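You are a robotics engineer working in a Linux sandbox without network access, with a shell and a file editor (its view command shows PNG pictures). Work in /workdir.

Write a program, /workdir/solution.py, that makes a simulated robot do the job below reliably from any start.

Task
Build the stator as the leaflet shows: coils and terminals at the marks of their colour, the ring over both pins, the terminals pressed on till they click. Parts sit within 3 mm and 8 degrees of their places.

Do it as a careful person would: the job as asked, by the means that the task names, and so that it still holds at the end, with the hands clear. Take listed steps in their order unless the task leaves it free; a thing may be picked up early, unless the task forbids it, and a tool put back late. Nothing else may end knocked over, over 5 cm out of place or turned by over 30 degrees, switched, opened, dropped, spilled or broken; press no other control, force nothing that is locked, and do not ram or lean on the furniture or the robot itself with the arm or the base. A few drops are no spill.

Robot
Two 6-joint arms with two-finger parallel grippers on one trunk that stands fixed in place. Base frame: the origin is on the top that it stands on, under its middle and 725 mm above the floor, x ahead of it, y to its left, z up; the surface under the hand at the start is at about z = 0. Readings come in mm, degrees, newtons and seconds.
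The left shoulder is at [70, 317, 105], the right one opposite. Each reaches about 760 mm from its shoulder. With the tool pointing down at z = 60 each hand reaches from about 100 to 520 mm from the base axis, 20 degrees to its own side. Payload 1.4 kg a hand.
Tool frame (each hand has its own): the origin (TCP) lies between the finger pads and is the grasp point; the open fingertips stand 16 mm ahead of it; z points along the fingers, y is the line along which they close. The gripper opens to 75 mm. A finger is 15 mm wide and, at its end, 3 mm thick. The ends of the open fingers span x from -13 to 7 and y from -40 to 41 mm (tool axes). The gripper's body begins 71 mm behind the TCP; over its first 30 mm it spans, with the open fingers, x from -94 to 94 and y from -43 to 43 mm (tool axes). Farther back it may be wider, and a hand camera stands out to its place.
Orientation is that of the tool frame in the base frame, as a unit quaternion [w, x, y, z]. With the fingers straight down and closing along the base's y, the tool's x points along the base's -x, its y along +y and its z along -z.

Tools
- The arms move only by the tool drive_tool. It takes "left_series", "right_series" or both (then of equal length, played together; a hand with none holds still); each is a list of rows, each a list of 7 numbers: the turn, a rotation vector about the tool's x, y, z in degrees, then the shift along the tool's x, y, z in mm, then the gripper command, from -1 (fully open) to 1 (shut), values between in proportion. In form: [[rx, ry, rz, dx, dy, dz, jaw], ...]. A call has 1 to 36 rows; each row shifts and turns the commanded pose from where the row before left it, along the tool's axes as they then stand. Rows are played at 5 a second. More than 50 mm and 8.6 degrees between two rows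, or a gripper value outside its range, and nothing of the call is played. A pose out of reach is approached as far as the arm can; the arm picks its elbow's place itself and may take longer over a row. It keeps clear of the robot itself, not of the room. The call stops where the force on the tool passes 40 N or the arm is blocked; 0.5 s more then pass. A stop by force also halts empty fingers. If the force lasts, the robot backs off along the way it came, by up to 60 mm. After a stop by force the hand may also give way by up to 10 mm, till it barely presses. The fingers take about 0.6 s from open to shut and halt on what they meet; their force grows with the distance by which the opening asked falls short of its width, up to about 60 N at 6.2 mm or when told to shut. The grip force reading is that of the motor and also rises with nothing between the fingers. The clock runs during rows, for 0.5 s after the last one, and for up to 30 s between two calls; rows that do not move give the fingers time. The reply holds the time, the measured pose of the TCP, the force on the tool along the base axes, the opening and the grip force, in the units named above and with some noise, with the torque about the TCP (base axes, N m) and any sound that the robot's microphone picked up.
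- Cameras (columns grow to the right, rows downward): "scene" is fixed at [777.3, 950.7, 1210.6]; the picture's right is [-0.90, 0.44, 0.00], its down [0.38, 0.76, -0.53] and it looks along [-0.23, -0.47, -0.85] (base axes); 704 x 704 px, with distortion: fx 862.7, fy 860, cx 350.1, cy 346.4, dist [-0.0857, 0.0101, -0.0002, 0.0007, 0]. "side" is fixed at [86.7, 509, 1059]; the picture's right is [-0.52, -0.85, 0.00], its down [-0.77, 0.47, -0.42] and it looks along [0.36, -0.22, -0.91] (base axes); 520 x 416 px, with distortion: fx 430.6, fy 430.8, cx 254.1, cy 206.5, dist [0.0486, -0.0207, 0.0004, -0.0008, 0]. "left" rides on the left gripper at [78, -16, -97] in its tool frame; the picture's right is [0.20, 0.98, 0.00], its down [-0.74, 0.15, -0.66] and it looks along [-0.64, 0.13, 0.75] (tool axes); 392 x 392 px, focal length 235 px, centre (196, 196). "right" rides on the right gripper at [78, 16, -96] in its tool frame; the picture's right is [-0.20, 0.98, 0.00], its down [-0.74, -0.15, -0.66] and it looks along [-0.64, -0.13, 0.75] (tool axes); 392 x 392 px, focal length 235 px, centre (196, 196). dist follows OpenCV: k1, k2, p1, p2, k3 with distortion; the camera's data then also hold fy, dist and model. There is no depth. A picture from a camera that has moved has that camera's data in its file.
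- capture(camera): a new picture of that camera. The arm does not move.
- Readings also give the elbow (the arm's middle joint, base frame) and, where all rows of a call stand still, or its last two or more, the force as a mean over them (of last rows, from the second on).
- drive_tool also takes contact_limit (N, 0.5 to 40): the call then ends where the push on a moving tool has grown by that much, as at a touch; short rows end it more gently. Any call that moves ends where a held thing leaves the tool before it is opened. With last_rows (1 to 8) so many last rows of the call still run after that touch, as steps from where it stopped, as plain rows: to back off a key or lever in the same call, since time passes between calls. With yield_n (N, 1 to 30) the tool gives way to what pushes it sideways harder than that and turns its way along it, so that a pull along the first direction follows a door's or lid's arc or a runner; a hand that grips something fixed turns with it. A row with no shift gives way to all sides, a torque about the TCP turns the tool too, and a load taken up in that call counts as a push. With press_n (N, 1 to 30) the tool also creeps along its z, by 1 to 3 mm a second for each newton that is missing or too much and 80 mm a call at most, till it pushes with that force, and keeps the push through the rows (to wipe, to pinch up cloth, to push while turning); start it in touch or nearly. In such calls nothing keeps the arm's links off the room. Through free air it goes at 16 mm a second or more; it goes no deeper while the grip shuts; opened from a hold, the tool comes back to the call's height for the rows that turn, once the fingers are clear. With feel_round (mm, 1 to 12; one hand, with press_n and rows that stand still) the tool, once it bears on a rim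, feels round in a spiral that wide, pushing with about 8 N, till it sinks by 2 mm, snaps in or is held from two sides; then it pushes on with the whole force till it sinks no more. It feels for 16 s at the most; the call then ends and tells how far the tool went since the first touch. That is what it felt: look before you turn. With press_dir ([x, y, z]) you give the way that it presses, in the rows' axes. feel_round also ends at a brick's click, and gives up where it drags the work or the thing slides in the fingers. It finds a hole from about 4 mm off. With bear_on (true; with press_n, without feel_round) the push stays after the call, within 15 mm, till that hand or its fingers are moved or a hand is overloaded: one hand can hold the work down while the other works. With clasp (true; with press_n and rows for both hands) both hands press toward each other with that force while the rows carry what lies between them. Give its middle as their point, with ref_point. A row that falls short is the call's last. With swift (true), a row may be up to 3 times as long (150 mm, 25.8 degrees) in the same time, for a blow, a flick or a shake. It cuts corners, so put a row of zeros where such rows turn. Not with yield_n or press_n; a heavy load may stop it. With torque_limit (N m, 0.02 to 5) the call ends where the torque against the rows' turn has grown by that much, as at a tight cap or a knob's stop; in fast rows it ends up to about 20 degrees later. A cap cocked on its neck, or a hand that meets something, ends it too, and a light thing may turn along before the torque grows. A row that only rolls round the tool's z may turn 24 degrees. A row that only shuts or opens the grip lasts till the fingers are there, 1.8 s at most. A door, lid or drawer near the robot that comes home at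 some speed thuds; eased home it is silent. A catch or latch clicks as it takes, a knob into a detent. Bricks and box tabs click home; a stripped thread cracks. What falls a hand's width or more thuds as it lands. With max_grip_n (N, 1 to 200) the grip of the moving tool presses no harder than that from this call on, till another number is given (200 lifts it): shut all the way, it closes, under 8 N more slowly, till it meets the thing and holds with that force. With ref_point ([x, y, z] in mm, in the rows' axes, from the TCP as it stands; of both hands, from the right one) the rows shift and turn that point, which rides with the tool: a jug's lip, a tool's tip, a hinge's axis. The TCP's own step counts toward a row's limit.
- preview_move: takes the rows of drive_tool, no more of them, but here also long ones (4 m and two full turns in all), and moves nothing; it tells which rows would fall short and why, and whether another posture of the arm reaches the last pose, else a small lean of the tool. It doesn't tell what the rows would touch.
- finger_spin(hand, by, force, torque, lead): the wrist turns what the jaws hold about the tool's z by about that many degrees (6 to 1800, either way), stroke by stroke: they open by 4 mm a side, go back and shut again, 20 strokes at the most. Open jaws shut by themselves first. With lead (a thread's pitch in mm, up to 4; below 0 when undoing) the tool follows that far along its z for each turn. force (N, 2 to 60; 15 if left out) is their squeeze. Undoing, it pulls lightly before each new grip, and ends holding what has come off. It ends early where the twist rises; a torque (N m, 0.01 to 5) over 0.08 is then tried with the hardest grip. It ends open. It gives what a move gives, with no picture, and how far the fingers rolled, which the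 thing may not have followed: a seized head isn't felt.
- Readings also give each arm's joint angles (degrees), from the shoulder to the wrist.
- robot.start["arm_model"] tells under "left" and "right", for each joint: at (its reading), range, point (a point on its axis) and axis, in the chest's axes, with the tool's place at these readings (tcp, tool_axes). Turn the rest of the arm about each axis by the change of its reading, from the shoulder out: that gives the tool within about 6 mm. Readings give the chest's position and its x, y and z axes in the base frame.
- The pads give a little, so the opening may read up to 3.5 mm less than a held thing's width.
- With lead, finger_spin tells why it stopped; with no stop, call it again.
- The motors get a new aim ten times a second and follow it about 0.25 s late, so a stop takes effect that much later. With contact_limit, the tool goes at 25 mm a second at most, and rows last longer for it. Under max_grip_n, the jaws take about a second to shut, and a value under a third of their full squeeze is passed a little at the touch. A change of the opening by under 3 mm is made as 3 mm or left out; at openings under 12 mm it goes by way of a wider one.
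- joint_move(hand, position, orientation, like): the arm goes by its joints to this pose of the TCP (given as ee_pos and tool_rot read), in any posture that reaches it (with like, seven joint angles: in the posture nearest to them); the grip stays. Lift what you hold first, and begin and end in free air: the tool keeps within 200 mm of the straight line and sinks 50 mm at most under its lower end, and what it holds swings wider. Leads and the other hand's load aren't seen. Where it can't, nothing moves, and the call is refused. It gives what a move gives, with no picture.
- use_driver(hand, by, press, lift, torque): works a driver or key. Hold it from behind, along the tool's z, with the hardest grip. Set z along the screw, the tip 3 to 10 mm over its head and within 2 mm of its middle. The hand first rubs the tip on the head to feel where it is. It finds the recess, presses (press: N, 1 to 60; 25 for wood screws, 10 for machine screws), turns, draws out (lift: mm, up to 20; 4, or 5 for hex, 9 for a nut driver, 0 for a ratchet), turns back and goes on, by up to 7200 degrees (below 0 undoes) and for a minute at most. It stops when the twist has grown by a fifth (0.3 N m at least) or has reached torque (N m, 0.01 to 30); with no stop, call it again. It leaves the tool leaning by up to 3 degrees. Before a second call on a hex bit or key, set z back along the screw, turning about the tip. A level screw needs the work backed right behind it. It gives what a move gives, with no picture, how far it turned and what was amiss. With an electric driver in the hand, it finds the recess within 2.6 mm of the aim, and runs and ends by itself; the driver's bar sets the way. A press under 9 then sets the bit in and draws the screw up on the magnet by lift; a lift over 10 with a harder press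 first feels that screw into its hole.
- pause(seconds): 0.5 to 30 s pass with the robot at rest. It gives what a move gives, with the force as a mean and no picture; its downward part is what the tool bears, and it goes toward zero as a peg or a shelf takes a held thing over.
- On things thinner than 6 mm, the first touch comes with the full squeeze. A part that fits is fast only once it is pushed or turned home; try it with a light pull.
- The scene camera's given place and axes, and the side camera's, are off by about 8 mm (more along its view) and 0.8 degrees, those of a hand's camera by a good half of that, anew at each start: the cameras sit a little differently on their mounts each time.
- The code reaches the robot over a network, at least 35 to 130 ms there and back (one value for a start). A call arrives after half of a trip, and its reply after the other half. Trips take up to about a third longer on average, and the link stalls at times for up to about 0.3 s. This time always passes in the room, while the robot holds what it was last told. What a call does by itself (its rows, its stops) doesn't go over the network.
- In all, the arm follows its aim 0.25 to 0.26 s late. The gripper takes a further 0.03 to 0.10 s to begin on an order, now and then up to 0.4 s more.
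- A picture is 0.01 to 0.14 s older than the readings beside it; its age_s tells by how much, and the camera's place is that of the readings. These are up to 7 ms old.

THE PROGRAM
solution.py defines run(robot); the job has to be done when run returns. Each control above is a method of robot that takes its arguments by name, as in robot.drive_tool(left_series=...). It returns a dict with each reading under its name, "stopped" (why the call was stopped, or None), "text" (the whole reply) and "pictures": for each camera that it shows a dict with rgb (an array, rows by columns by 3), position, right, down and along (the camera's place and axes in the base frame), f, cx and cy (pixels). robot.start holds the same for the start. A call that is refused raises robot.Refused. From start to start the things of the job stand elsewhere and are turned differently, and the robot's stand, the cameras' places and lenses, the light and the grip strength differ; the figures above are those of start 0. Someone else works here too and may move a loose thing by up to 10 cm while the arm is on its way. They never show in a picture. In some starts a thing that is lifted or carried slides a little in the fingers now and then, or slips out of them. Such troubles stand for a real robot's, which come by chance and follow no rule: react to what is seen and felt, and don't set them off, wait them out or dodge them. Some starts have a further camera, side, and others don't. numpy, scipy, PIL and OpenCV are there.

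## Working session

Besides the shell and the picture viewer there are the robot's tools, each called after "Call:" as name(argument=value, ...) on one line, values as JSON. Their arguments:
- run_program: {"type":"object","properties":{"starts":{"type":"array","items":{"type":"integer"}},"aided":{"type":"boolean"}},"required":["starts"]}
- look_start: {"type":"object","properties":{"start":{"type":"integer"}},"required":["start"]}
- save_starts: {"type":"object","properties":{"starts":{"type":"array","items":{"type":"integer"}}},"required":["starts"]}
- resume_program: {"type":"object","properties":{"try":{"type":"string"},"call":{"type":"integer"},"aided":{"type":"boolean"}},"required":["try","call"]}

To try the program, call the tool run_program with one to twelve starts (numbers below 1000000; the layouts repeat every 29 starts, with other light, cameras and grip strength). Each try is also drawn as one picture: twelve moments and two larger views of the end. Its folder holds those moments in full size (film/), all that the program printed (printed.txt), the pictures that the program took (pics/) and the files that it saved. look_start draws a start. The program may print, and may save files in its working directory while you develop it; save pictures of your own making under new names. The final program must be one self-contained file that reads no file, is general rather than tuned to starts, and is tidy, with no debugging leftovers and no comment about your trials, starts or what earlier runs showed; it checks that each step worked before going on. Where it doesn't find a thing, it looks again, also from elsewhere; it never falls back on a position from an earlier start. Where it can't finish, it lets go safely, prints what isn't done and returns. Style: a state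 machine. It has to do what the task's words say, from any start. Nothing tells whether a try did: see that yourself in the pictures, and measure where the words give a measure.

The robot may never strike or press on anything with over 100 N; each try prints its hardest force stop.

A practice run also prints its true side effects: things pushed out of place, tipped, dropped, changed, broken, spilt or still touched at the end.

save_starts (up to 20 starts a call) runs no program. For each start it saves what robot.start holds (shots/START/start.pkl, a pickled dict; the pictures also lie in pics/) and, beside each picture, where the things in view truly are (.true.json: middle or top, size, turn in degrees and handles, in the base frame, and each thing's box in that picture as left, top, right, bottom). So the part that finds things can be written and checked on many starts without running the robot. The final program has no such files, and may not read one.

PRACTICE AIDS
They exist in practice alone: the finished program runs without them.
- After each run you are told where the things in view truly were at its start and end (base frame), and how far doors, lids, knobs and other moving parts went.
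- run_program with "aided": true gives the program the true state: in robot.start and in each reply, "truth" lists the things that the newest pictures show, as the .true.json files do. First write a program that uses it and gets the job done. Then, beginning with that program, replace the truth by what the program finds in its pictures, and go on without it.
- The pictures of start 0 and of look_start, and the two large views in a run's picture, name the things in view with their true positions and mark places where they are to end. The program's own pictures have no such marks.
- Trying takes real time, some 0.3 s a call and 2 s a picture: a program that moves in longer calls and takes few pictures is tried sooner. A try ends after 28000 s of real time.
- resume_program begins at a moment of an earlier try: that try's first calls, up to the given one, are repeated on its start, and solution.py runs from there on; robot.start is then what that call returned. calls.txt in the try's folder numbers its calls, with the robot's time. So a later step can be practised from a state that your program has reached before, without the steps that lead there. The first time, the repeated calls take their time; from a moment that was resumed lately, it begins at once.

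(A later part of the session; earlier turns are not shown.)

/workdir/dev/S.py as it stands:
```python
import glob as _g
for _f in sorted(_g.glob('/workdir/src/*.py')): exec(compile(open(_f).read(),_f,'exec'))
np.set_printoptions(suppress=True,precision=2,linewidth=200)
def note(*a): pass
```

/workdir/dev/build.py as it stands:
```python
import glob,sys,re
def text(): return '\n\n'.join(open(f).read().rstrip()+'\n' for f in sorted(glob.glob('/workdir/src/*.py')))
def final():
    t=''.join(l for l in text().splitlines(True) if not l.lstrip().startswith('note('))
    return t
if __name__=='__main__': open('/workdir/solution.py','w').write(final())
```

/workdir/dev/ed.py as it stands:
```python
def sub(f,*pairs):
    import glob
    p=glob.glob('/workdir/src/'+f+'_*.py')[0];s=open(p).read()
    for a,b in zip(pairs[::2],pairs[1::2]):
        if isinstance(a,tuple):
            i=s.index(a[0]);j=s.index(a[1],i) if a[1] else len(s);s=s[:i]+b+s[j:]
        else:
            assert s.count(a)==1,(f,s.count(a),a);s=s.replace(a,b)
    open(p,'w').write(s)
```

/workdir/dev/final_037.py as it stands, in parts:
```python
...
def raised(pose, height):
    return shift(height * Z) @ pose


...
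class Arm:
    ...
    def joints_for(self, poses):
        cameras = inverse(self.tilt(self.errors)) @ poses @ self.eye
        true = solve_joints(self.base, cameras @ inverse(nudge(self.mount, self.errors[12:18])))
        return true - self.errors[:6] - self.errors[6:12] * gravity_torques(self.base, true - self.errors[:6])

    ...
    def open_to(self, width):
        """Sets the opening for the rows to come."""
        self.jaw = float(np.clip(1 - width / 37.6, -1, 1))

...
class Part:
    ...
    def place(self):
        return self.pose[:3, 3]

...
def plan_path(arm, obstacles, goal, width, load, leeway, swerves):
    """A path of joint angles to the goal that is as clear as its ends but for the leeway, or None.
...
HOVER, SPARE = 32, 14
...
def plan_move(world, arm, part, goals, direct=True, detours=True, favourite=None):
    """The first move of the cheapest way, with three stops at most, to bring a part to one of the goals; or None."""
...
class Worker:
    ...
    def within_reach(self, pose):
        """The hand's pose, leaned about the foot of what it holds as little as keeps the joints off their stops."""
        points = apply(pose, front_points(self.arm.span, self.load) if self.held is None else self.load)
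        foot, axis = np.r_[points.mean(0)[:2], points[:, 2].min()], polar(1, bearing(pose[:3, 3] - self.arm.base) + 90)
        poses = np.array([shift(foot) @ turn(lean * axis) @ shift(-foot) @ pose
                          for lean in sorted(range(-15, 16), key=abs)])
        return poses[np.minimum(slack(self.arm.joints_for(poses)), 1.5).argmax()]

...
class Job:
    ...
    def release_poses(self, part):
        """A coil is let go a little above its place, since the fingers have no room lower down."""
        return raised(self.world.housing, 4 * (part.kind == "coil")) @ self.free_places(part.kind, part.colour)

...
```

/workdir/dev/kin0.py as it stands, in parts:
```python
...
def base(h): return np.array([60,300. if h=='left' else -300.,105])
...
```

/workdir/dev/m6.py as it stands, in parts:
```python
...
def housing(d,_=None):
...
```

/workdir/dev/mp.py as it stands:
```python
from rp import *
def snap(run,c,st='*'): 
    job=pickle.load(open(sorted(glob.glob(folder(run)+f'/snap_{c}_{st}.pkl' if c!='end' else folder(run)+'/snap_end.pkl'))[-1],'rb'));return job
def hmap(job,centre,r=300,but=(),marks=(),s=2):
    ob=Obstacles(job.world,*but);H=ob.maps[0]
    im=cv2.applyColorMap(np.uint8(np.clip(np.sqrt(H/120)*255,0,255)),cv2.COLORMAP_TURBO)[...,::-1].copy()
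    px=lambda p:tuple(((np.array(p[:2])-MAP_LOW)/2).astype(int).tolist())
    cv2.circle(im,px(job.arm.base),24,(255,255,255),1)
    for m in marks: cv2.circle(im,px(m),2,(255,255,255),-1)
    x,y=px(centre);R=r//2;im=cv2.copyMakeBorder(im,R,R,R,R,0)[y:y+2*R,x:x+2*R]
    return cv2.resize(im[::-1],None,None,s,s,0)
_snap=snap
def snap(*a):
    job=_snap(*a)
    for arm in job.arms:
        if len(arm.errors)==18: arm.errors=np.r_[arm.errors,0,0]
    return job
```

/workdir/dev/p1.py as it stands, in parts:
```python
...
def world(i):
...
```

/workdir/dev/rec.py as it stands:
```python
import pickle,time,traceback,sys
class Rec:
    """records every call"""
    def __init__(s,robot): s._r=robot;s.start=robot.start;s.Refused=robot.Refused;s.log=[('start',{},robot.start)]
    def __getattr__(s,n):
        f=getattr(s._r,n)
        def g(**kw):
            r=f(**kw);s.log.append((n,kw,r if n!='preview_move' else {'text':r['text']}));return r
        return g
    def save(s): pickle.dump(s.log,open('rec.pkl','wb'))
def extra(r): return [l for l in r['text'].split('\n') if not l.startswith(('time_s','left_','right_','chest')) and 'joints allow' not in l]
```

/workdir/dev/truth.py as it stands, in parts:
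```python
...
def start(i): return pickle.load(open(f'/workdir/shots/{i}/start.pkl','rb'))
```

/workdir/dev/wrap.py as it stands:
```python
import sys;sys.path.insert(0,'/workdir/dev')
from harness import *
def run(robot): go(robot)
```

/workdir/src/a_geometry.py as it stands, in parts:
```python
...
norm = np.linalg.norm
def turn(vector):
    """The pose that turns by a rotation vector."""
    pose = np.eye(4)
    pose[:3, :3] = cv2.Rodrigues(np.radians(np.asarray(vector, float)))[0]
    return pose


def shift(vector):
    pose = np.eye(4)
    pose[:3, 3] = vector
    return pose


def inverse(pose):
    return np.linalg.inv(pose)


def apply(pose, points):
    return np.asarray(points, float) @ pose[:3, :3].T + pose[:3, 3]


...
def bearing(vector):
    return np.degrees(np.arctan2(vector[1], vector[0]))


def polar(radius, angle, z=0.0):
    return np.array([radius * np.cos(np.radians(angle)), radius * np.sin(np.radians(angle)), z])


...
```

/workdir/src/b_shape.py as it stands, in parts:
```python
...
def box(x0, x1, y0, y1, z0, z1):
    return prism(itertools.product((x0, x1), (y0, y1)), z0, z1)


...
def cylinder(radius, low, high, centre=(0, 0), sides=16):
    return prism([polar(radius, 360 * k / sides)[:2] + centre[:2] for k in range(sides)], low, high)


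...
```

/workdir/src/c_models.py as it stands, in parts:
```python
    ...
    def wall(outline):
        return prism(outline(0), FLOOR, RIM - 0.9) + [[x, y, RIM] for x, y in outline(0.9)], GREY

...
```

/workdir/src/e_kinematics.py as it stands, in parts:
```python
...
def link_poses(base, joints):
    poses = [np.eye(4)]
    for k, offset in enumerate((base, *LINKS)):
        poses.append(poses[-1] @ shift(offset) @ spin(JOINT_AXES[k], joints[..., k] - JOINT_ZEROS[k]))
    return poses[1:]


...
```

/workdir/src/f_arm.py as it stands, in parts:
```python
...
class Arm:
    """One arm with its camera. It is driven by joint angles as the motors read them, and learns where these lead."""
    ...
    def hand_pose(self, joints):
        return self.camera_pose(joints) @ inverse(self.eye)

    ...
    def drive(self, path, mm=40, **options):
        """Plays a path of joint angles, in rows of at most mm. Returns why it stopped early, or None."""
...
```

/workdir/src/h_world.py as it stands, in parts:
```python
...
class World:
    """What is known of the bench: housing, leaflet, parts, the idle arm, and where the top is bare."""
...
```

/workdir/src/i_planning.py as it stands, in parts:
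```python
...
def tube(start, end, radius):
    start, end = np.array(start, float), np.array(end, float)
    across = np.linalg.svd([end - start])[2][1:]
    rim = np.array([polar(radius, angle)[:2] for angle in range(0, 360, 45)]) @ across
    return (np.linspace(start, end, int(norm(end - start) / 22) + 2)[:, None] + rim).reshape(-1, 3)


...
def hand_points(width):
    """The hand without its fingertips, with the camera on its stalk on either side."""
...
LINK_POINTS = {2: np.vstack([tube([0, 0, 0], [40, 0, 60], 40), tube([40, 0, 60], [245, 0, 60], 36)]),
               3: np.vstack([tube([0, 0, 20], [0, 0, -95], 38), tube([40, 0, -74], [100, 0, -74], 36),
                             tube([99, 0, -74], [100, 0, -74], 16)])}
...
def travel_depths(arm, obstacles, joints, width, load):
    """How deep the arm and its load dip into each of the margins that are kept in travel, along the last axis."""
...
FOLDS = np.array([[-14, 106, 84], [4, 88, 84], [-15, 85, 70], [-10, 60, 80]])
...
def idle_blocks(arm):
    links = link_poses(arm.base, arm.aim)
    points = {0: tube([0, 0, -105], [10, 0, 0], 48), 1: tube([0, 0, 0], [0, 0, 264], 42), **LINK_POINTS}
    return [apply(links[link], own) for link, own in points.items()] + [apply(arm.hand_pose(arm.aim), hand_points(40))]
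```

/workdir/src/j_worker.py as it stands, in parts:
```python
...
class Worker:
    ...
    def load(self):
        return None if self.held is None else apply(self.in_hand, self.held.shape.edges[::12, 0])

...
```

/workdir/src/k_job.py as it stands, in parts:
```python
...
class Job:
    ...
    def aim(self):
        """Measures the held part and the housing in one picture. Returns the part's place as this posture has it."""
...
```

```bash
cd /workdir/dev; python3 - <<'E'
from ed import sub
sub('h','''    """The heights of all that stands on the bench, grown sideways by three margins."""

    MARGINS = (2, 8, 16)
''','''    """The heights of all that stands on the bench, and the robot's mast, grown sideways by three margins."""

    MARGINS = (0, 2, 8, 16)
''',
'cylinder(53, 0, 47), cylinder(40, 0, 110), cylinder(28, 0, 900), *world.idle_arm]','cylinder(53, 0, 47), cylinder(40, 0, 110), *world.idle_arm]',
'''for z in range(0, 270, 20)]
''','''for z in range(0, 270, 20)]
            blocks += [apply(world.wall(), box(0, 900, -1500, 1500, 0, 900))]
''',
'''        self.maps = [heights] + [cv2.dilate(heights, cv2.getStructuringElement(cv2.MORPH_ELLIPSE, (margin + 1,) * 2))
                                 for margin in self.MARGINS]
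''','''        self.maps = [cv2.dilate(heights, cv2.getStructuringElement(cv2.MORPH_ELLIPSE, (margin + 1,) * 2))
                     for margin in self.MARGINS]
''',
'''        return (self.maps[level][rows, columns] - world[..., 2, :]).max(-1)
''','''        x, y, z = np.moveaxis(world, -2, 0)
        return np.maximum((self.maps[level][rows, columns] - z).max(-1),
                          mast_depth(x, y, z).max(-1) + self.MARGINS[level])
''',
'''class Obstacles:''','''def mast_depth(x, y, z):
    """How deep points lie in the robot's mast, which leans back from its foot and widens into a head."""
    return 24 + (z - 560).clip(0, 80) - np.sqrt((x + 0.35 * (z - 95).clip(0, 455)) ** 2 + y ** 2)


class Obstacles:''',
'''    def loose(self''','''    def wall(self):
        """The bench's back wall, with x into it. It stands square to the housing's plate, behind the leaflet."""
        behind = bearing(-(inverse(self.housing) @ self.leaflet)[:3, 0])
        return self.housing @ turn(90 * round(behind / 90) * Z) @ shift(450 * X)

    def loose(self''')
sub('i','FOLDS = np.array([[-14, 106, 84], [4, 88, 84]','FOLDS = np.array([[-28, 105, 86], [-14, 106, 84], [4, 88, 84]',
'''# A height that clears even the parts that aren't known, and the shoulder, elbow and wrist angles of some high postures.
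''','''# A height that clears even the parts that aren't known, and the shoulder, elbow and wrist angles of some high postures,
# of which the first takes the least room.
''')
E
cat > q17.py <<'E'
from S import *
import pickle
seen=pickle.load(open('benches.pkl','rb'))
class R: pass
for k,(d,h,l,side) in sorted(seen.items()):
    r=R();r.start=pickle.load(open(f'/workdir/shots/{k}/start.pkl','rb'))
    w=World();w.housing,w.leaflet=h,l;w.seen[:]=1;w.green[:]=1;ob=Obstacles(w);out=[]
    for s in ('left','right'):
        a=Arm(r,s);sg=np.sign(a.base[1]);g=np.array([a.aim[0],*FOLDS[0],0,a.aim[5]])
        D=travel_depths(a,ob,np.linspace(a.aim,g,20),75,None)
        sw=np.arange(-90,91,10);E=travel_depths(a,ob,np.array([[x*sg,*FOLDS[0],0,0] for x in sw]),75,None).max(-1)
        out.append('%s%s sw%4.0f wall%4.0f fold %4.0f→%4.0f self%3.0f %s'%(s[0],'*' if s==side else ' ',a.aim[0]*sg,-apply(inverse(w.wall()),a.base)[0]+15,D[0,:-1].max(),D[1:,:-1].max(),D[:,-1].max(),''.join('#' if e>0 else '.' for e in E)))
    print('%2d'%k,' | '.join(out))
E
python3 q17.py
```

```text
 0 l* sw  61 wall 751 fold  -77→ -86 self-75 ................... | r  sw -12 wall 325 fold  635→ 145 self-41 ...................
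 1 l* sw  -0 wall 749 fold  -26→ -36 self-28 ................... | r  sw  -0 wall 321 fold  654→ 620 self-28 ...................
 2 l* sw  -0 wall 753 fold  -26→ -36 self-28 ................... | r  sw -12 wall 328 fold  -93→-103 self-41 ...................
 3 l  sw  -0 wall 742 fold  -92→-102 self-28 ................... | r* sw  59 wall 743 fold  -91→ -97 self-75 ...................
 4 l  sw  -0 wall 747 fold  -89→ -99 self-28 ................... | r* sw  59 wall 739 fold  -92→ -98 self-75 ...................
 5 l  sw  -0 wall 316 fold  647→ 638 self-28 ................... | r* sw  61 wall 743 fold  -75→ -84 self-76 ...................
 6 l* sw  -0 wall 257 fold  -30→ -40 self-28 ...............#### | r  sw  -0 wall 682 fold  -93→-103 self-28 ...................
 7 l  sw  -0 wall 631 fold  -80→ -90 self-28 ................... | r* sw  -0 wall 621 fold   31→  -2 self-28 ...................
 8 l* sw  62 wall 746 fold  -75→ -85 self-76 ................... | r  sw  -0 wall 315 fold  653→ 645 self-28 ...................
 9 l  sw -11 wall 324 fold   60→  48 self-40 ................... | r* sw  60 wall 748 fold  -85→ -94 self-75 ...................
10 l  sw  -0 wall 714 fold  -80→ -90 self-28 ................... | r* sw  -0 wall 715 fold  -29→ -36 self-29 ...................
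11 l  sw  -0 wall 675 fold  -80→ -90 self-28 ................... | r* sw  -0 wall 673 fold   11→ -22 self-28 ...................
12 l  sw -11 wall 286 fold  -87→ -94 self-40 ................... | r* sw  62 wall 715 fold  -87→ -96 self-76 ...................
13 l  sw  -0 wall 346 fold  -90→ -96 self-28 ................... | r* sw  59 wall 762 fold  -92→ -97 self-75 ...................
14 l* sw  62 wall 758 fold  -81→ -90 self-76 ................... | r  sw -12 wall 336 fold   36→  23 self-41 ...................
15 l  sw  -0 wall 618 fold  -80→ -90 self-28 ................... | r* sw -12 wall 620 fold   48→  18 self-41 ...................
16 l  sw -11 wall 288 fold    5→  -4 self-40 ................... | r* sw  62 wall 711 fold  -86→ -95 self-76 ...................
17 l  sw  -0 wall 716 fold  -82→ -92 self-28 ................... | r* sw  62 wall 715 fold  -84→ -93 self-76 ...................
18 l  sw  -0 wall 738 fold  -89→ -99 self-28 ................... | r* sw  62 wall 739 fold  -89→ -98 self-76 ...................
19 l  sw  -0 wall 718 fold  -80→ -91 self-28 ................... | r* sw  -0 wall 719 fold  -29→ -23 self-28 ...................
20 l  sw  -0 wall 731 fold  -80→ -91 self-28 ................... | r* sw  -0 wall 726 fold  -29→ -39 self-28 ...................
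21 l* sw  -0 wall 745 fold   -2→ -26 self-28 ................... | r  sw -12 wall 327 fold  635→ -98 self-41 ...................
22 l* sw  62 wall 756 fold  -76→ -86 self-76 ................... | r  sw -12 wall 331 fold  129→ 107 self-41 ...................
23 l  sw -11 wall 287 fold  -98→-104 self-40 ................... | r* sw  62 wall 709 fold  -85→ -94 self-76 ...................
24 l  sw  -0 wall 709 fold  -71→ -82 self-28 ................... | r* sw  -0 wall 705 fold  -70→ -37 self-28 ...................
25 l  sw  -0 wall 712 fold  -80→ -91 self-28 ................... | r* sw  -0 wall 715 fold  -28→ -27 self-28 ...................
26 l* sw  -0 wall 765 fold  -29→ -39 self-28 ................... | r  sw  -0 wall 335 fold  -94→-100 self-28 ...................
27 l  sw  -0 wall 721 fold  -80→ -91 self-28 ................... | r* sw  -0 wall 718 fold  -29→ -28 self-28 ...................
28 l  sw  -0 wall 331 fold  632→ -94 self-28 ................... | r* sw  -0 wall 755 fold  -31→ -41 self-28 ...................
```

```bash
cd /workdir/dev; python3 - <<'E'
from ed import sub
sub('k','self.arm = self.worker = None','self.arm = self.idle = self.worker = None',
'"""Finds the housing roughly, gives the work to the nearer arm and swings the other away."""','"""Finds the housing roughly, and gives the work to the nearer arm."""',
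'''        self.arm, idle = sorted(self.arms, key=lambda arm: norm(arm.base - world.housing[:3, 3]))
        idle.drive([np.array([50 * np.sign(idle.base[1]), *FOLDS[0], 0, 0])])
        world.stand, world.idle_arm = self.arm.base, idle_blocks(idle)
''','''        self.arm, self.idle = sorted(self.arms, key=lambda arm: norm(arm.base - world.housing[:3, 3]))
        world.stand, world.idle_arm = self.arm.base, idle_blocks(self.idle)
''',
'''        return self.calibrate

    def calibrate(self):''','''        return self.swing_aside

    def swing_aside(self):
        """Swings the idle arm away from the work, as far as wall and leaflet leave it room."""
        world, idle = self.world, self.idle
        world.idle_arm = []
        line = np.linspace(idle.aim, [50 * np.sign(idle.base[1]), *FOLDS[0], 0, 0], 20)
        depths = travel_depths(idle, Obstacles(world), line[1:], idle.span, None).max(-1)
        idle.drive([line[np.argmax(np.r_[depths, 1] > 0)]])
        world.idle_arm = idle_blocks(idle)
        return self.calibrate

    def calibrate(self):''')
sub('f','''        stopped = self.reply["stopped"] or next(''','''        for line in lines:
            if "leant on" in line:
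                print("Warning:", line)
        stopped = self.reply["stopped"] or next(''')
sub('i',('def idle_blocks(arm):',None),'''def idle_blocks(arm):
    """The parts of an arm that stands still, grown by what its readings may be off."""
    links = link_poses(arm.base, arm.aim)
    points = {0: tube([0, 0, -105], [10, 0, 0], 48), 1: tube([0, 0, 0], [0, 0, 264], 42), **LINK_POINTS}
    hand = apply(arm.hand_pose(arm.aim), hand_points(round(arm.span)))
    hand = np.vstack([hand + polar(12, angle, 8) for angle in range(0, 360, 90)])
    return [apply(links[link], own) for link, own in points.items()] + [hand]
''')
E
cat harness.py; cat why.py | head -30; ls -d ../runs/03[3-6]*/ | wc -l; ls ../runs/033_start12 | head -20
```

```text
"""dev wrapper: records calls, logs to file, pickles the job"""
import sys,time,pickle,traceback,builtins,os,glob
import S
from S import *
from rec import Rec,extra
def snapshot(job,name):
    keep=[(o,o.robot) for o in [job]+job.arms];views=(getattr(job,'views',None),)
    for o,_ in keep: o.robot=None
    job.views=[];cams=job.cameras;job.cameras={k:(copy.copy(v),h) for k,(v,h) in cams.items()}
    for v,_ in job.cameras.values(): v.__dict__.pop('likeness',None);v.rgb=None
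    pickle.dump(job,open(name,'wb'))
    for o,r in keep: o.robot=r
    job.views=views[0];job.cameras=cams
def _shape_reduce(s): return (tuple,())
def go(robot,body=None,resume=None):
    r=Rec(robot);f=open('log.txt','w');t0=time.time();base=resume[1] if resume else 0
    def pr(*a):
        tt=next((x[2]['time_s'] for x in r.log[::-1] if 'time_s' in x[2]),0)
        if a[0]=='STATE':
            if a[1] in('choose','fetch','set_down','insert_coil','lay_ring','fit_terminal'): snapshot(job,'snap_%d_%s.pkl'%(base+len(r.log)-1,a[1]))
            if a[1]=='choose': return
        builtins.print('[%d %.0fs p%d]'%(base+len(r.log)-1,tt,sum(x[0]=='capture' for x in r.log)),*['%.2f'%x if isinstance(x,(float,np.floating)) else np.array2string(x,precision=1) if isinstance(x,np.ndarray) and x.size<7 else x for x in a],file=f,flush=True)
    S.note=pr;S.print=lambda *a:pr('PRINT',*a);state=None
    if resume:
        job=pickle.load(open(glob.glob('/workdir/runs/%s*/snap_%d_%s.pkl'%resume)[0],'rb'))
        for o in [job]+job.arms: o.robot=r
        state=getattr(job,resume[2])
    else: job=S.Job(r)
    job.state=state or job.state
    try: body(job,pr) if body else job.run()
    except BaseException: pr(traceback.format_exc())
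    finally:
        pr('end real %.0f cpu %.0f'%(time.time()-t0,time.process_time()));r.save();snapshot(job,'snap_end.pkl')
from mp import *
def why(job,part):
    arm=job.arm;ob=Obstacles(job.world,part);G=grasps_of(part.kind);H=part.pose@np.array([g.pose for g in G]);print(part,part.place.round(),part.pose[:3,:3].T.round(2).tolist())
    for i,(g,h) in enumerate(zip(G,H)):
        lean=angle_between(h[:3,2],-Z)
        if lean>60 or abs(h[2,1])>.6: continue
        j=arm.joints_for(h);j2=arm.joints_for(raised(h,HOVER));w=round(g.width+14)
        if slack(j)>-5: print(i,g.width,'lean %.0f close %.2f slack %.0f %.0f self %.0f tips %.0f arm %.0f'%(lean,h[2,1],slack(j),slack(j2),self_depth(arm,j),ob.depth(h,tip_points(w),0),arm_depth(arm,ob,j,w,1)),j.round())
if __name__=='__main__':
  for c in (556,'end'):
    job=snap('027_start5',c);why(job,job.world.loose('coil')[0])
25
calls.txt
film
film.png
log.txt
pics
printed.txt
rec.pkl
snap_104_insert_coil.pkl
snap_120_choose.pkl
snap_120_fetch.pkl
snap_132_set_down.pkl
snap_145_choose.pkl
snap_145_fetch.pkl
snap_158_insert_coil.pkl
snap_177_choose.pkl
snap_177_fetch.pkl
snap_193_set_down.pkl
snap_206_choose.pkl
snap_206_fetch.pkl
snap_219_insert_coil.pkl
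```

```bash
cd /workdir/dev; cat > q18.py <<'E'
from mp import *
import final_037 as O,time
runs=sorted(glob.glob('/workdir/runs/03[3-6]*/'))[int(sys.argv[1])::2];T=[0,0];N=0;C=[]
for d in runs:
    for f in sorted(glob.glob(d+'snap_*_fetch.pkl'),key=lambda f:int(f.split('_')[-2])):
        try: job=pickle.load(open(f,'rb'))
        except Exception as e: print(d,e);break
        for arm in job.arms:
            if len(arm.errors)==18: arm.errors=np.r_[arm.errors,0,0]
        p=job.part;g=job.release_poses(p)
        t=time.process_time();a=O.plan_move(job.world,job.arm,p,g);T[0]+=time.process_time()-t
        idle=[x for x in job.arms if x is not job.arm][0];idle.aim=np.array([50*np.sign(idle.base[1]),*FOLDS[0],0,0]);job.world.idle_arm=idle_blocks(idle)
        t=time.process_time();b=plan_move(job.world,job.arm,p,g);T[1]+=time.process_time()-t
        ca,cb=(m.cost if m else 99 for m in (a,b));C.append((ca,cb))
        if abs(ca-cb)>2.5: print(f[14:],p,p.place.round(),'%.1f %.1f'%(ca,cb),flush=True)
C=np.array(C);print(len(C),T,(C==99).sum(0),np.median(C,0))
E
(OMP_NUM_THREADS=1 python3 q18.py 0 > /tmp/a0 2>&1 & OMP_NUM_THREADS=1 python3 q18.py 1 > /tmp/a1 2>&1; wait); cat /tmp/a0 /tmp/a1
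```

```text
034_start27/snap_158_fetch.pkl red coil [ 88. -83.  26.] 7.7 4.9
266 [32.943360805999944, 35.932664783999975] [4 4] [0.8 0.8]
033_start11/snap_115_fetch.pkl red coil [ 93. -71.  34.] 6.2 0.7
223 [30.558547968999974, 33.44737859899996] [2 2] [0.97 0.95]
```

```bash
cd /workdir/dev; cat > q19.py <<'E'
from mp import *
import final_037 as O,time
def trav(M,job,goal):
    arm,w=job.arm,job.worker;ob=M.Obstacles(job.world,w.held);rng=np.random.default_rng(0)
    for n,(leeway,count) in enumerate(((1,0),(1,56),(4,56),(8,112))):
        p=M.plan_path(arm,ob,goal,arm.span,w.load,leeway,rng.normal(0,[25,6,6,10,10,25],(count,6)))
        if p: return n,p
    return 9,None
runs=sorted(glob.glob('/workdir/runs/03[3-6]*/'))[int(sys.argv[1])::2];C=[];worst=[]
for d in runs:
    for f in sorted(glob.glob(d+'snap_*_*.pkl'),key=lambda f:int(f.split('/')[-1].split('_')[1])):
        if 'choose' in f: continue
        job=pickle.load(open(f,'rb'))
        for arm in job.arms:
            if len(arm.errors)==18: arm.errors=np.r_[arm.errors,0,0]
        p=job.part;w=job.worker;arm=job.arm
        if 'fetch' in f:
            m=plan_move(job.world,arm,p,job.release_poses(p))
            if not m: continue
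            arm.open_to(m.grasp.width+30);pose=raised(m.hand,HOVER)
        elif 'set_down' in f: pose=raised(job.move.pose,HOVER)@inverse(w.in_hand)
        else: pose=raised(job.world.housing@job.places[p],72 if p.kind=='coil' else 35)@inverse(w.in_hand)
        goal=arm.joints_for(w.within_reach(pose))
        a,pa=trav(O,job,goal)
        idle=[x for x in job.arms if x is not job.arm][0];idle.aim=np.array([50*np.sign(idle.base[1]),*FOLDS[0],0,0]);job.world.idle_arm=idle_blocks(idle)
        b,pb=trav(S,job,goal);C.append((a,b))
        def mast(path):
            if not path: return 0
            path=[arm.aim]+path;J=np.vstack([np.linspace(x,y,30) for x,y in zip(path,path[1:])]);lk=link_poses(arm.base,J)
            return max(mast_depth(*np.moveaxis(P[:,:3,:3]@pts.T+P[:,:3,3:],-2,0)).max() for P,pts in ((lk[2],LINK_POINTS[2]),(lk[3],LINK_POINTS[3]),(arm.hand_pose(J),hand_points(50))))
        ma,mb=mast(pa),mast(pb)
        if a!=b and max(a,b)>1 or ma>-15 or mb>-22: print(f[14:],p,p.place.round(),a,b,'mast %.0f %.0f'%(ma,mb),flush=True)
C=np.array(C);print(len(C),[np.bincount(c) for c in C.T])
E
(OMP_NUM_THREADS=1 timeout 560 python3 q19.py 0 > /tmp/a0 2>&1 & OMP_NUM_THREADS=1 timeout 560 python3 q19.py 1 > /tmp/a1 2>&1; wait); cat /tmp/a0 /tmp/a1
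```

```text
511 [array([511]), array([511])]
033_start11/snap_115_fetch.pkl red coil [ 93. -71.  34.] 0 0 mast -21 -21
491 [array([418,  73]), array([491])]
```

```bash
cd /workdir; python3 dev/autowrap.py; python3 dev/build.py && python3 dev/lint.py; cp solution.py dev/final_039.py; cp dev/wrap.py solution.py
```

```text
no docstring: ['__init__', '__init__', '__init__', '__init__', '__init__', '__init__']
```

Call:
run_program(starts=[153,12,16,23,6,7,13,11])

```text
start 153: the program ran to its end; ended at 1206 s after 925 calls; force stops 0; side effects: none; picture: runs/039_start153/film.png
truly, at the start (base frame, mm): red coil middle [484.0, 466.0, 31.0], turned -125.0 degrees; red coil middle [410.0, 37.0, 26.0], turned 100.0 degrees; yellow coil middle [444.0, 409.0, 31.0], turned -125.0 degrees; yellow coil middle [131.0, 149.0, 31.0], turned -137.0 degrees; blue coil middle [443.0, 495.0, 31.0], turned -125.0 degrees; blue coil middle [331.0, -46.0, 26.0], turned -22.0 degrees; red coil middle [31.0, 118.0, 26.0], turned 51.0 degrees; red coil middle [403.0, 438.0, 31.0], turned -125.0 degrees; yellow coil middle [114.0, 64.0, 31.0], turned -137.0 degrees; yellow coil middle [610.0, 382.0, 26.0], turned -46.0 degrees; blue coil middle [165.0, 112.0, 31.0], turned -137.0 degrees; blue coil middle [537.0, 380.0, 27.0], turned 129.0 degrees; connection ring middle [672.0, 568.0, 13.0], turned -34.0 degrees; red terminal middle [-33.0, 116.0, 8.0], turned 45.0 degrees; yellow terminal middle [67.0, -102.0, 8.0], turned -7.0 degrees; blue terminal middle [240.0, -26.0, 8.0], turned 157.0 degrees
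truly, at the end (base frame, mm): red coil middle [353.0, 147.0, 46.0], turned -104.0 degrees; red coil middle [405.0, 235.0, 46.0], turned 45.0 degrees; yellow coil middle [381.0, 148.0, 46.0], turned -75.0 degrees; yellow coil middle [331.0, 235.0, 46.0], turned 135.0 degrees; blue coil middle [317.0, 184.0, 46.0], turned -165.0 degrees; blue coil middle [419.0, 212.0, 46.0], turned 15.0 degrees; red coil middle [381.0, 249.0, 46.0], turned 75.0 degrees; red coil middle [330.0, 161.0, 46.0], turned -135.0 degrees; yellow coil middle [404.0, 161.0, 46.0], turned -44.0 degrees; yellow coil middle [354.0, 249.0, 46.0], turned 105.0 degrees; blue coil middle [317.0, 212.0, 46.0], turned 166.0 degrees; blue coil middle [418.0, 184.0, 46.0], turned -15.0 degrees; connection ring middle [372.0, 203.0, 84.0], turned -135.0 degrees; red terminal middle [363.0, 249.0, 99.0], turned 30.0 degrees; yellow terminal middle [331.0, 234.0, 99.0], turned 33.0 degrees; blue terminal middle [317.0, 202.0, 99.0], turned -128.0 degrees

start 12: the program ran to its end; ended at 1020 s after 757 calls; force stops 0; side effects: none; picture: runs/039_start12/film.png
truly, at the start (base frame, mm): red coil middle [159.0, -130.0, 31.0], turned -45.0 degrees; red coil middle [535.0, -285.0, 26.0], turned -136.0 degrees; yellow coil middle [208.0, -179.0, 31.0], turned -45.0 degrees; yellow coil middle [339.0, -413.0, 26.0], turned -22.0 degrees; blue coil middle [123.0, -166.0, 31.0], turned -45.0 degrees; blue coil middle [592.0, -377.0, 26.0], turned 144.0 degrees; red coil middle [341.0, -585.0, 26.0], turned 41.0 degrees; red coil middle [173.0, -215.0, 31.0], turned -45.0 degrees; yellow coil middle [518.0, -468.0, 31.0], turned -45.0 degrees; yellow coil middle [259.0,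 -44.0, 26.0], turned 36.0 degrees; blue coil middle [468.0, -419.0, 31.0], turned -45.0 degrees; blue coil middle [333.0, -92.0, 26.0], turned -143.0 degrees; connection ring middle [195.0, 75.0, 13.0], turned 136.0 degrees; red terminal middle [501.0, -662.0, 8.0], turned -105.0 degrees; yellow terminal middle [541.0, -580.0, 8.0], turned -12.0 degrees; blue terminal middle [630.0, -451.0, 8.0], turned 44.0 degrees
truly, at the end (base frame, mm): red coil middle [317.0, -255.0, 46.0], turned 166.0 degrees; red coil middle [419.0, -282.0, 46.0], turned -15.0 degrees; yellow coil middle [331.0, -305.0, 46.0], turned -135.0 degrees; yellow coil middle [405.0, -231.0, 46.0], turned 45.0 degrees; blue coil middle [354.0, -319.0, 46.0], turned -104.0 degrees; blue coil middle [382.0, -218.0, 46.0], turned 76.0 degrees; red coil middle [330.0, -232.0, 46.0], turned 135.0 degrees; red coil middle [405.0, -306.0, 46.0], turned -44.0 degrees; yellow coil middle [317.0, -282.0, 46.0], turned -165.0 degrees; yellow coil middle [419.0, -255.0, 46.0], turned 15.0 degrees; blue coil middle [381.0, -319.0, 46.0], turned -75.0 degrees; blue coil middle [354.0, -218.0, 46.0], turned 105.0 degrees; connection ring middle [363.0, -264.0, 84.0], turned -45.0 degrees; red terminal middle [317.0, -273.0, 99.0], turned 149.0 degrees; yellow terminal middle [332.0, -305.0, 99.0], turned -130.0 degrees; blue terminal middle [363.0, -320.0, 99.0], turned 122.0 degrees

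start 16: the program ran to its end; ended at 1204 s after 910 calls; force stops 0; side effects: none; picture: runs/039_start16/film.png
truly, at the start (base frame, mm): red coil middle [171.0, -122.0, 31.0], turned -45.0 degrees; red coil middle [532.0, -315.0, 26.0], turned 76.0 degrees; yellow coil middle [221.0, -171.0, 31.0], turned -45.0 degrees; yellow coil middle [265.0, -387.0, 26.0], turned -110.0 degrees; blue coil middle [136.0, -157.0, 31.0], turned -45.0 degrees; blue coil middle [618.0, -320.0, 26.0], turned 41.0 degrees; red coil middle [483.0, -504.0, 31.0], turned -45.0 degrees; red coil middle [215.0, -256.0, 26.0], turned 26.0 degrees; yellow coil middle [518.0, -468.0, 31.0], turned -45.0 degrees; yellow coil middle [207.0, -87.0, 31.0], turned -45.0 degrees; blue coil middle [432.0, -368.0, 26.0], turned 136.0 degrees; blue coil middle [296.0, -61.0, 26.0], turned 161.0 degrees; connection ring middle [119.0, 93.0, 13.0], turned -17.0 degrees; red terminal middle [539.0, -594.0, 8.0], turned -98.0 degrees; yellow terminal middle [647.0, -451.0, 8.0], turned -46.0 degrees; blue terminal middle [687.0, -302.0, 8.0], turned -122.0 degrees
truly, at the end (base frame, mm): red coil middle [405.0, -306.0, 46.0], turned -44.0 degrees; red coil middle [331.0, -232.0, 46.0], turned 134.0 degrees; yellow coil middle [419.0, -255.0, 46.0], turned 15.0 degrees; yellow coil middle [318.0, -282.0, 46.0], turned -166.0 degrees; blue coil middle [354.0, -320.0, 46.0], turned -105.0 degrees; blue coil middle [382.0, -320.0, 46.0], turned -75.0 degrees; red coil middle [419.0, -283.0, 46.0], turned -14.0 degrees; red coil middle [317.0, -255.0, 46.0], turned 165.0 degrees; yellow coil middle [405.0, -231.0, 46.0], turned 46.0 degrees; yellow coil middle [330.0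, -306.0, 46.0], turned -135.0 degrees; blue coil middle [382.0, -218.0, 46.0], turned 76.0 degrees; blue coil middle [354.0, -218.0, 46.0], turned 106.0 degrees; connection ring middle [363.0, -264.0, 84.0], turned -45.0 degrees; red terminal middle [317.0, -273.0, 99.0], turned 151.0 degrees; yellow terminal middle [332.0, -305.0, 99.0], turned -144.0 degrees; blue terminal middle [364.0, -319.0, 99.0], turned 176.0 degrees

start 23: the program ran to its end; ended at 1138 s after 932 calls; force stops 0; side effects: none; picture: runs/039_start23/film.png
truly, at the start (base frame, mm): red coil middle [166.0, -138.0, 31.0], turned -43.0 degrees; red coil middle [534.0, -216.0, 26.0], turned -56.0 degrees; yellow coil middle [217.0, -186.0, 31.0], turned -43.0 degrees; yellow coil middle [253.0, -400.0, 26.0], turned -58.0 degrees; blue coil middle [132.0, -174.0, 31.0], turned -43.0 degrees; blue coil middle [553.0, -433.0, 31.0], turned -45.0 degrees; red coil middle [344.0, -456.0, 26.0], turned -146.0 degrees; red coil middle [183.0, -222.0, 31.0], turned -43.0 degrees; yellow coil middle [518.0, -468.0, 31.0], turned -45.0 degrees; yellow coil middle [280.0, 19.0, 26.0], turned -145.0 degrees; blue coil middle [468.0, -419.0, 31.0], turned -45.0 degrees; blue coil middle [276.0, -89.0, 26.0], turned 54.0 degrees; connection ring middle [158.0, 65.0, 13.0], turned -138.0 degrees; red terminal middle [537.0, -571.0, 8.0], turned -67.0 degrees; yellow terminal middle [614.0, -408.0, 8.0], turned 139.0 degrees; blue terminal middle [703.0, -452.0, 8.0], turned -35.0 degrees
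truly, at the end (base frame, mm): red coil middle [318.0, -255.0, 46.0], turned 166.0 degrees; red coil middle [330.0, -232.0, 46.0], turned 135.0 degrees; yellow coil middle [331.0, -306.0, 46.0], turned -135.0 degrees; yellow coil middle [317.0, -282.0, 46.0], turned -164.0 degrees; blue coil middle [382.0, -319.0, 46.0], turned -76.0 degrees; blue coil middle [354.0, -218.0, 46.0], turned 105.0 degrees; red coil middle [405.0, -306.0, 46.0], turned -46.0 degrees; red coil middle [419.0, -282.0, 46.0], turned -15.0 degrees; yellow coil middle [405.0, -232.0, 46.0], turned 45.0 degrees; yellow coil middle [419.0, -255.0, 46.0], turned 15.0 degrees; blue coil middle [381.0, -218.0, 46.0], turned 75.0 degrees; blue coil middle [354.0, -319.0, 46.0], turned -104.0 degrees; connection ring middle [363.0, -263.0, 84.0], turned -45.0 degrees; red terminal middle [317.0, -273.0, 99.0], turned 115.0 degrees; yellow terminal middle [332.0, -304.0, 99.0], turned -137.0 degrees; blue terminal middle [363.0, -319.0, 99.0], turned 141.0 degrees

start 6: the program ran to its end; ended at 1377 s after 983 calls; force stops 0; side effects: none; picture: runs/039_start6/film.png
truly, at the start (base frame, mm): red coil middle [193.0, 101.0, 31.0], turned 45.0 degrees; red coil middle [454.0, 433.0, 31.0], turned 45.0 degrees; yellow coil middle [242.0, 150.0, 31.0], turned 45.0 degrees; yellow coil middle [517.0, 186.0, 26.0], turned 25.0 degrees; blue coil middle [228.0, 65.0, 31.0], turned 45.0 degrees; blue coil middle [504.0, 483.0, 31.0], turned 45.0 degrees; red coil middle [640.0, 356.0, 26.0], turned -90.0 degrees; red coil middle [342.0, 50.0, 26.0], turned -105.0 degrees; yellow coil middle [539.0, 447.0, 31.0], turned 45.0 degrees; yellow coil middle [126.0, 207.0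, 26.0], turned 117.0 degrees; blue coil middle [490.0, 398.0, 31.0], turned 45.0 degrees; blue coil middle [187.0, 276.0, 26.0], turned 25.0 degrees; connection ring middle [174.0, -118.0, 13.0], turned 108.0 degrees; red terminal middle [684.0, 394.0, 8.0], turned 180.0 degrees; yellow terminal middle [628.0, 471.0, 8.0], turned -174.0 degrees; blue terminal middle [420.0, 532.0, 8.0], turned 176.0 degrees
truly, at the end (base frame, mm): red coil middle [353.0, 347.0, 46.0], turned 74.0 degrees; red coil middle [377.0, 334.0, 46.0], turned 46.0 degrees; yellow coil middle [302.0, 334.0, 46.0], turned 134.0 degrees; yellow coil middle [353.0, 246.0, 46.0], turned -75.0 degrees; blue coil middle [390.0, 283.0, 46.0], turned -14.0 degrees; blue coil middle [288.0, 310.0, 46.0], turned 164.0 degrees; red coil middle [302.0, 260.0, 46.0], turned -135.0 degrees; red coil middle [325.0, 246.0, 46.0], turned -105.0 degrees; yellow coil middle [326.0, 348.0, 46.0], turned 106.0 degrees; yellow coil middle [376.0, 259.0, 46.0], turned -44.0 degrees; blue coil middle [391.0, 310.0, 46.0], turned 16.0 degrees; blue coil middle [288.0, 284.0, 46.0], turned -165.0 degrees; connection ring middle [335.0, 292.0, 84.0], turned 45.0 degrees; red terminal middle [344.0, 246.0, 99.0], turned -73.0 degrees; yellow terminal middle [376.0, 261.0, 99.0], turned -13.0 degrees; blue terminal middle [391.0, 293.0, 99.0], turned -160.0 degrees

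start 7: the program ran to its end; ended at 991 s after 775 calls; force stops 0; side effects: none; picture: runs/039_start7/film.png
truly, at the start (base frame, mm): red coil middle [185.0, -57.0, 31.0], turned -90.0 degrees; red coil middle [345.0, -362.0, 26.0], turned 128.0 degrees; yellow coil middle [174.0, -177.0, 27.0], turned 173.0 degrees; yellow coil middle [52.0, -509.0, 18.0], turned 155.0 degrees; blue coil middle [87.0, 9.0, 26.0], turned 156.0 degrees; blue coil middle [398.0, -525.0, 26.0], turned -21.0 degrees; red coil middle [48.0, -466.0, 26.0], turned 106.0 degrees; red coil middle [93.0, -147.0, 27.0], turned 38.0 degrees; yellow coil middle [185.0, -548.0, 31.0], turned -90.0 degrees; yellow coil middle [346.0, -39.0, 26.0], turned 85.0 degrees; blue coil middle [185.0, -478.0, 31.0], turned -90.0 degrees; blue coil middle [306.0, -154.0, 26.0], turned -178.0 degrees; connection ring middle [197.0, 166.0, 13.0], turned -56.0 degrees; red terminal middle [11.0, -530.0, 8.0], turned -8.0 degrees; yellow terminal middle [151.0, -728.0, 8.0], turned -74.0 degrees; blue terminal middle [342.0, -672.0, 8.0], turned 44.0 degrees
truly, at the end (base frame, mm): red coil middle [194.0, -255.0, 46.0], turned 120.0 degrees; red coil middle [219.0, -247.0, 46.0], turned 89.0 degrees; yellow coil middle [175.0, -274.0, 46.0], turned 151.0 degrees; yellow coil middle [168.0, -300.0, 46.0], turned -180.0 degrees; blue coil middle [246.0, -254.0, 46.0], turned 60.0 degrees; blue coil middle [194.0, -346.0, 46.0], turned -120.0 degrees; red coil middle [220.0, -352.0, 46.0], turned -90.0 degrees; red coil middle [246.0, -346.0, 46.0], turned -60.0 degrees; yellow coil middle [273.0, -300.0, 46.0], turned 1.0 degrees; yellow coil middle [265.0, -326.0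, 46.0], turned -30.0 degrees; blue coil middle [175.0, -326.0, 46.0], turned -150.0 degrees; blue coil middle [266.0, -274.0, 46.0], turned 31.0 degrees; connection ring middle [220.0, -293.0, 84.0], turned -90.0 degrees; red terminal middle [181.0, -268.0, 99.0], turned 166.0 degrees; yellow terminal middle [169.0, -300.0, 99.0], turned -63.0 degrees; blue terminal middle [181.0, -333.0, 99.0], turned 147.0 degrees

start 13: the program ran to its end; ended at 1126 s after 841 calls; force stops 0; side effects: none; picture: runs/039_start13/film.png
truly, at the start (base frame, mm): red coil middle [197.0, -32.0, 31.0], turned -45.0 degrees; red coil middle [487.0, -260.0, 27.0], turned -26.0 degrees; yellow coil middle [247.0, -82.0, 31.0], turned -45.0 degrees; yellow coil middle [334.0, -360.0, 26.0], turned -133.0 degrees; blue coil middle [101.0, -125.0, 18.0], turned 33.0 degrees; blue coil middle [584.0, -282.0, 26.0], turned -7.0 degrees; red coil middle [235.0, -437.0, 26.0], turned 74.0 degrees; red coil middle [158.0, -263.0, 26.0], turned 61.0 degrees; yellow coil middle [518.0, -398.0, 31.0], turned -45.0 degrees; yellow coil middle [233.0, 3.0, 31.0], turned -45.0 degrees; blue coil middle [432.0, -307.0, 27.0], turned 138.0 degrees; blue coil middle [282.0, -47.0, 31.0], turned -45.0 degrees; connection ring middle [105.0, 125.0, 13.0], turned -20.0 degrees; red terminal middle [427.0, -578.0, 8.0], turned -161.0 degrees; yellow terminal middle [616.0, -463.0, 8.0], turned -21.0 degrees; blue terminal middle [578.0, -487.0, 8.0], turned -101.0 degrees
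truly, at the end (base frame, mm): red coil middle [418.0, -212.0, 46.0], turned -15.0 degrees; red coil middle [405.0, -235.0, 46.0], turned -46.0 degrees; yellow coil middle [330.0, -235.0, 46.0], turned -135.0 degrees; yellow coil middle [405.0, -160.0, 46.0], turned 45.0 degrees; blue coil middle [354.0, -147.0, 46.0], turned 104.0 degrees; blue coil middle [381.0, -249.0, 46.0], turned -75.0 degrees; red coil middle [331.0, -161.0, 46.0], turned 134.0 degrees; red coil middle [317.0, -184.0, 46.0], turned 166.0 degrees; yellow coil middle [419.0, -184.0, 46.0], turned 14.0 degrees; yellow coil middle [317.0, -211.0, 46.0], turned -165.0 degrees; blue coil middle [381.0, -147.0, 46.0], turned 76.0 degrees; blue coil middle [354.0, -248.0, 46.0], turned -106.0 degrees; connection ring middle [363.0, -193.0, 84.0], turned -45.0 degrees; red terminal middle [317.0, -203.0, 99.0], turned 142.0 degrees; yellow terminal middle [332.0, -234.0, 99.0], turned 120.0 degrees; blue terminal middle [364.0, -249.0, 99.0], turned -69.0 degrees

start 11: the program ran to its end; ended at 1005 s after 754 calls; force stops 0; side effects: none; picture: runs/039_start11/film.png
truly, at the start (base frame, mm): red coil middle [182.0, -14.0, 31.0], turned -88.0 degrees; red coil middle [307.0, -377.0, 28.0], turned -124.0 degrees; yellow coil middle [185.0, -83.0, 31.0], turned -88.0 degrees; yellow coil middle [185.0, -428.0, 31.0], turned -90.0 degrees; blue coil middle [132.0, -15.0, 31.0], turned -88.0 degrees; blue coil middle [370.0, -460.0, 26.0], turned 46.0 degrees; red coil middle [185.0, -498.0, 31.0], turned -90.0 degrees; red coil middle [96.0, -69.0, 27.0], turned 14.0 degrees; yellow coil middle [235.0, -498.0, 31.0], turned -90.0 degrees; yellow coil middle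 [389.0, -19.0, 26.0], turned -31.0 degrees; blue coil middle [235.0, -428.0, 31.0], turned -90.0 degrees; blue coil middle [326.0, -65.0, 26.0], turned -11.0 degrees; connection ring middle [247.0, 152.0, 13.0], turned -103.0 degrees; red terminal middle [108.0, -562.0, 8.0], turned -65.0 degrees; yellow terminal middle [172.0, -586.0, 8.0], turned -84.0 degrees; blue terminal middle [289.0, -635.0, 8.0], turned 176.0 degrees
truly, at the end (base frame, mm): red coil middle [269.0, -197.0, 46.0], turned 88.0 degrees; red coil middle [270.0, -302.0, 46.0], turned -90.0 degrees; yellow coil middle [315.0, -276.0, 46.0], turned -30.0 degrees; yellow coil middle [323.0, -250.0, 46.0], turned 0.0 degrees; blue coil middle [296.0, -205.0, 46.0], turned 60.0 degrees; blue coil middle [315.0, -224.0, 46.0], turned 30.0 degrees; red coil middle [243.0, -205.0, 46.0], turned 120.0 degrees; red coil middle [296.0, -295.0, 46.0], turned -59.0 degrees; yellow coil middle [217.0, -250.0, 46.0], turned 180.0 degrees; yellow coil middle [225.0, -224.0, 46.0], turned 149.0 degrees; blue coil middle [244.0, -296.0, 46.0], turned -120.0 degrees; blue coil middle [225.0, -276.0, 46.0], turned -150.0 degrees; connection ring middle [270.0, -243.0, 84.0], turned -90.0 degrees; red terminal middle [231.0, -218.0, 99.0], turned 56.0 degrees; yellow terminal middle [219.0, -250.0, 99.0], turned -25.0 degrees; blue terminal middle [231.0, -283.0, 99.0], turned 101.0 degrees
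```

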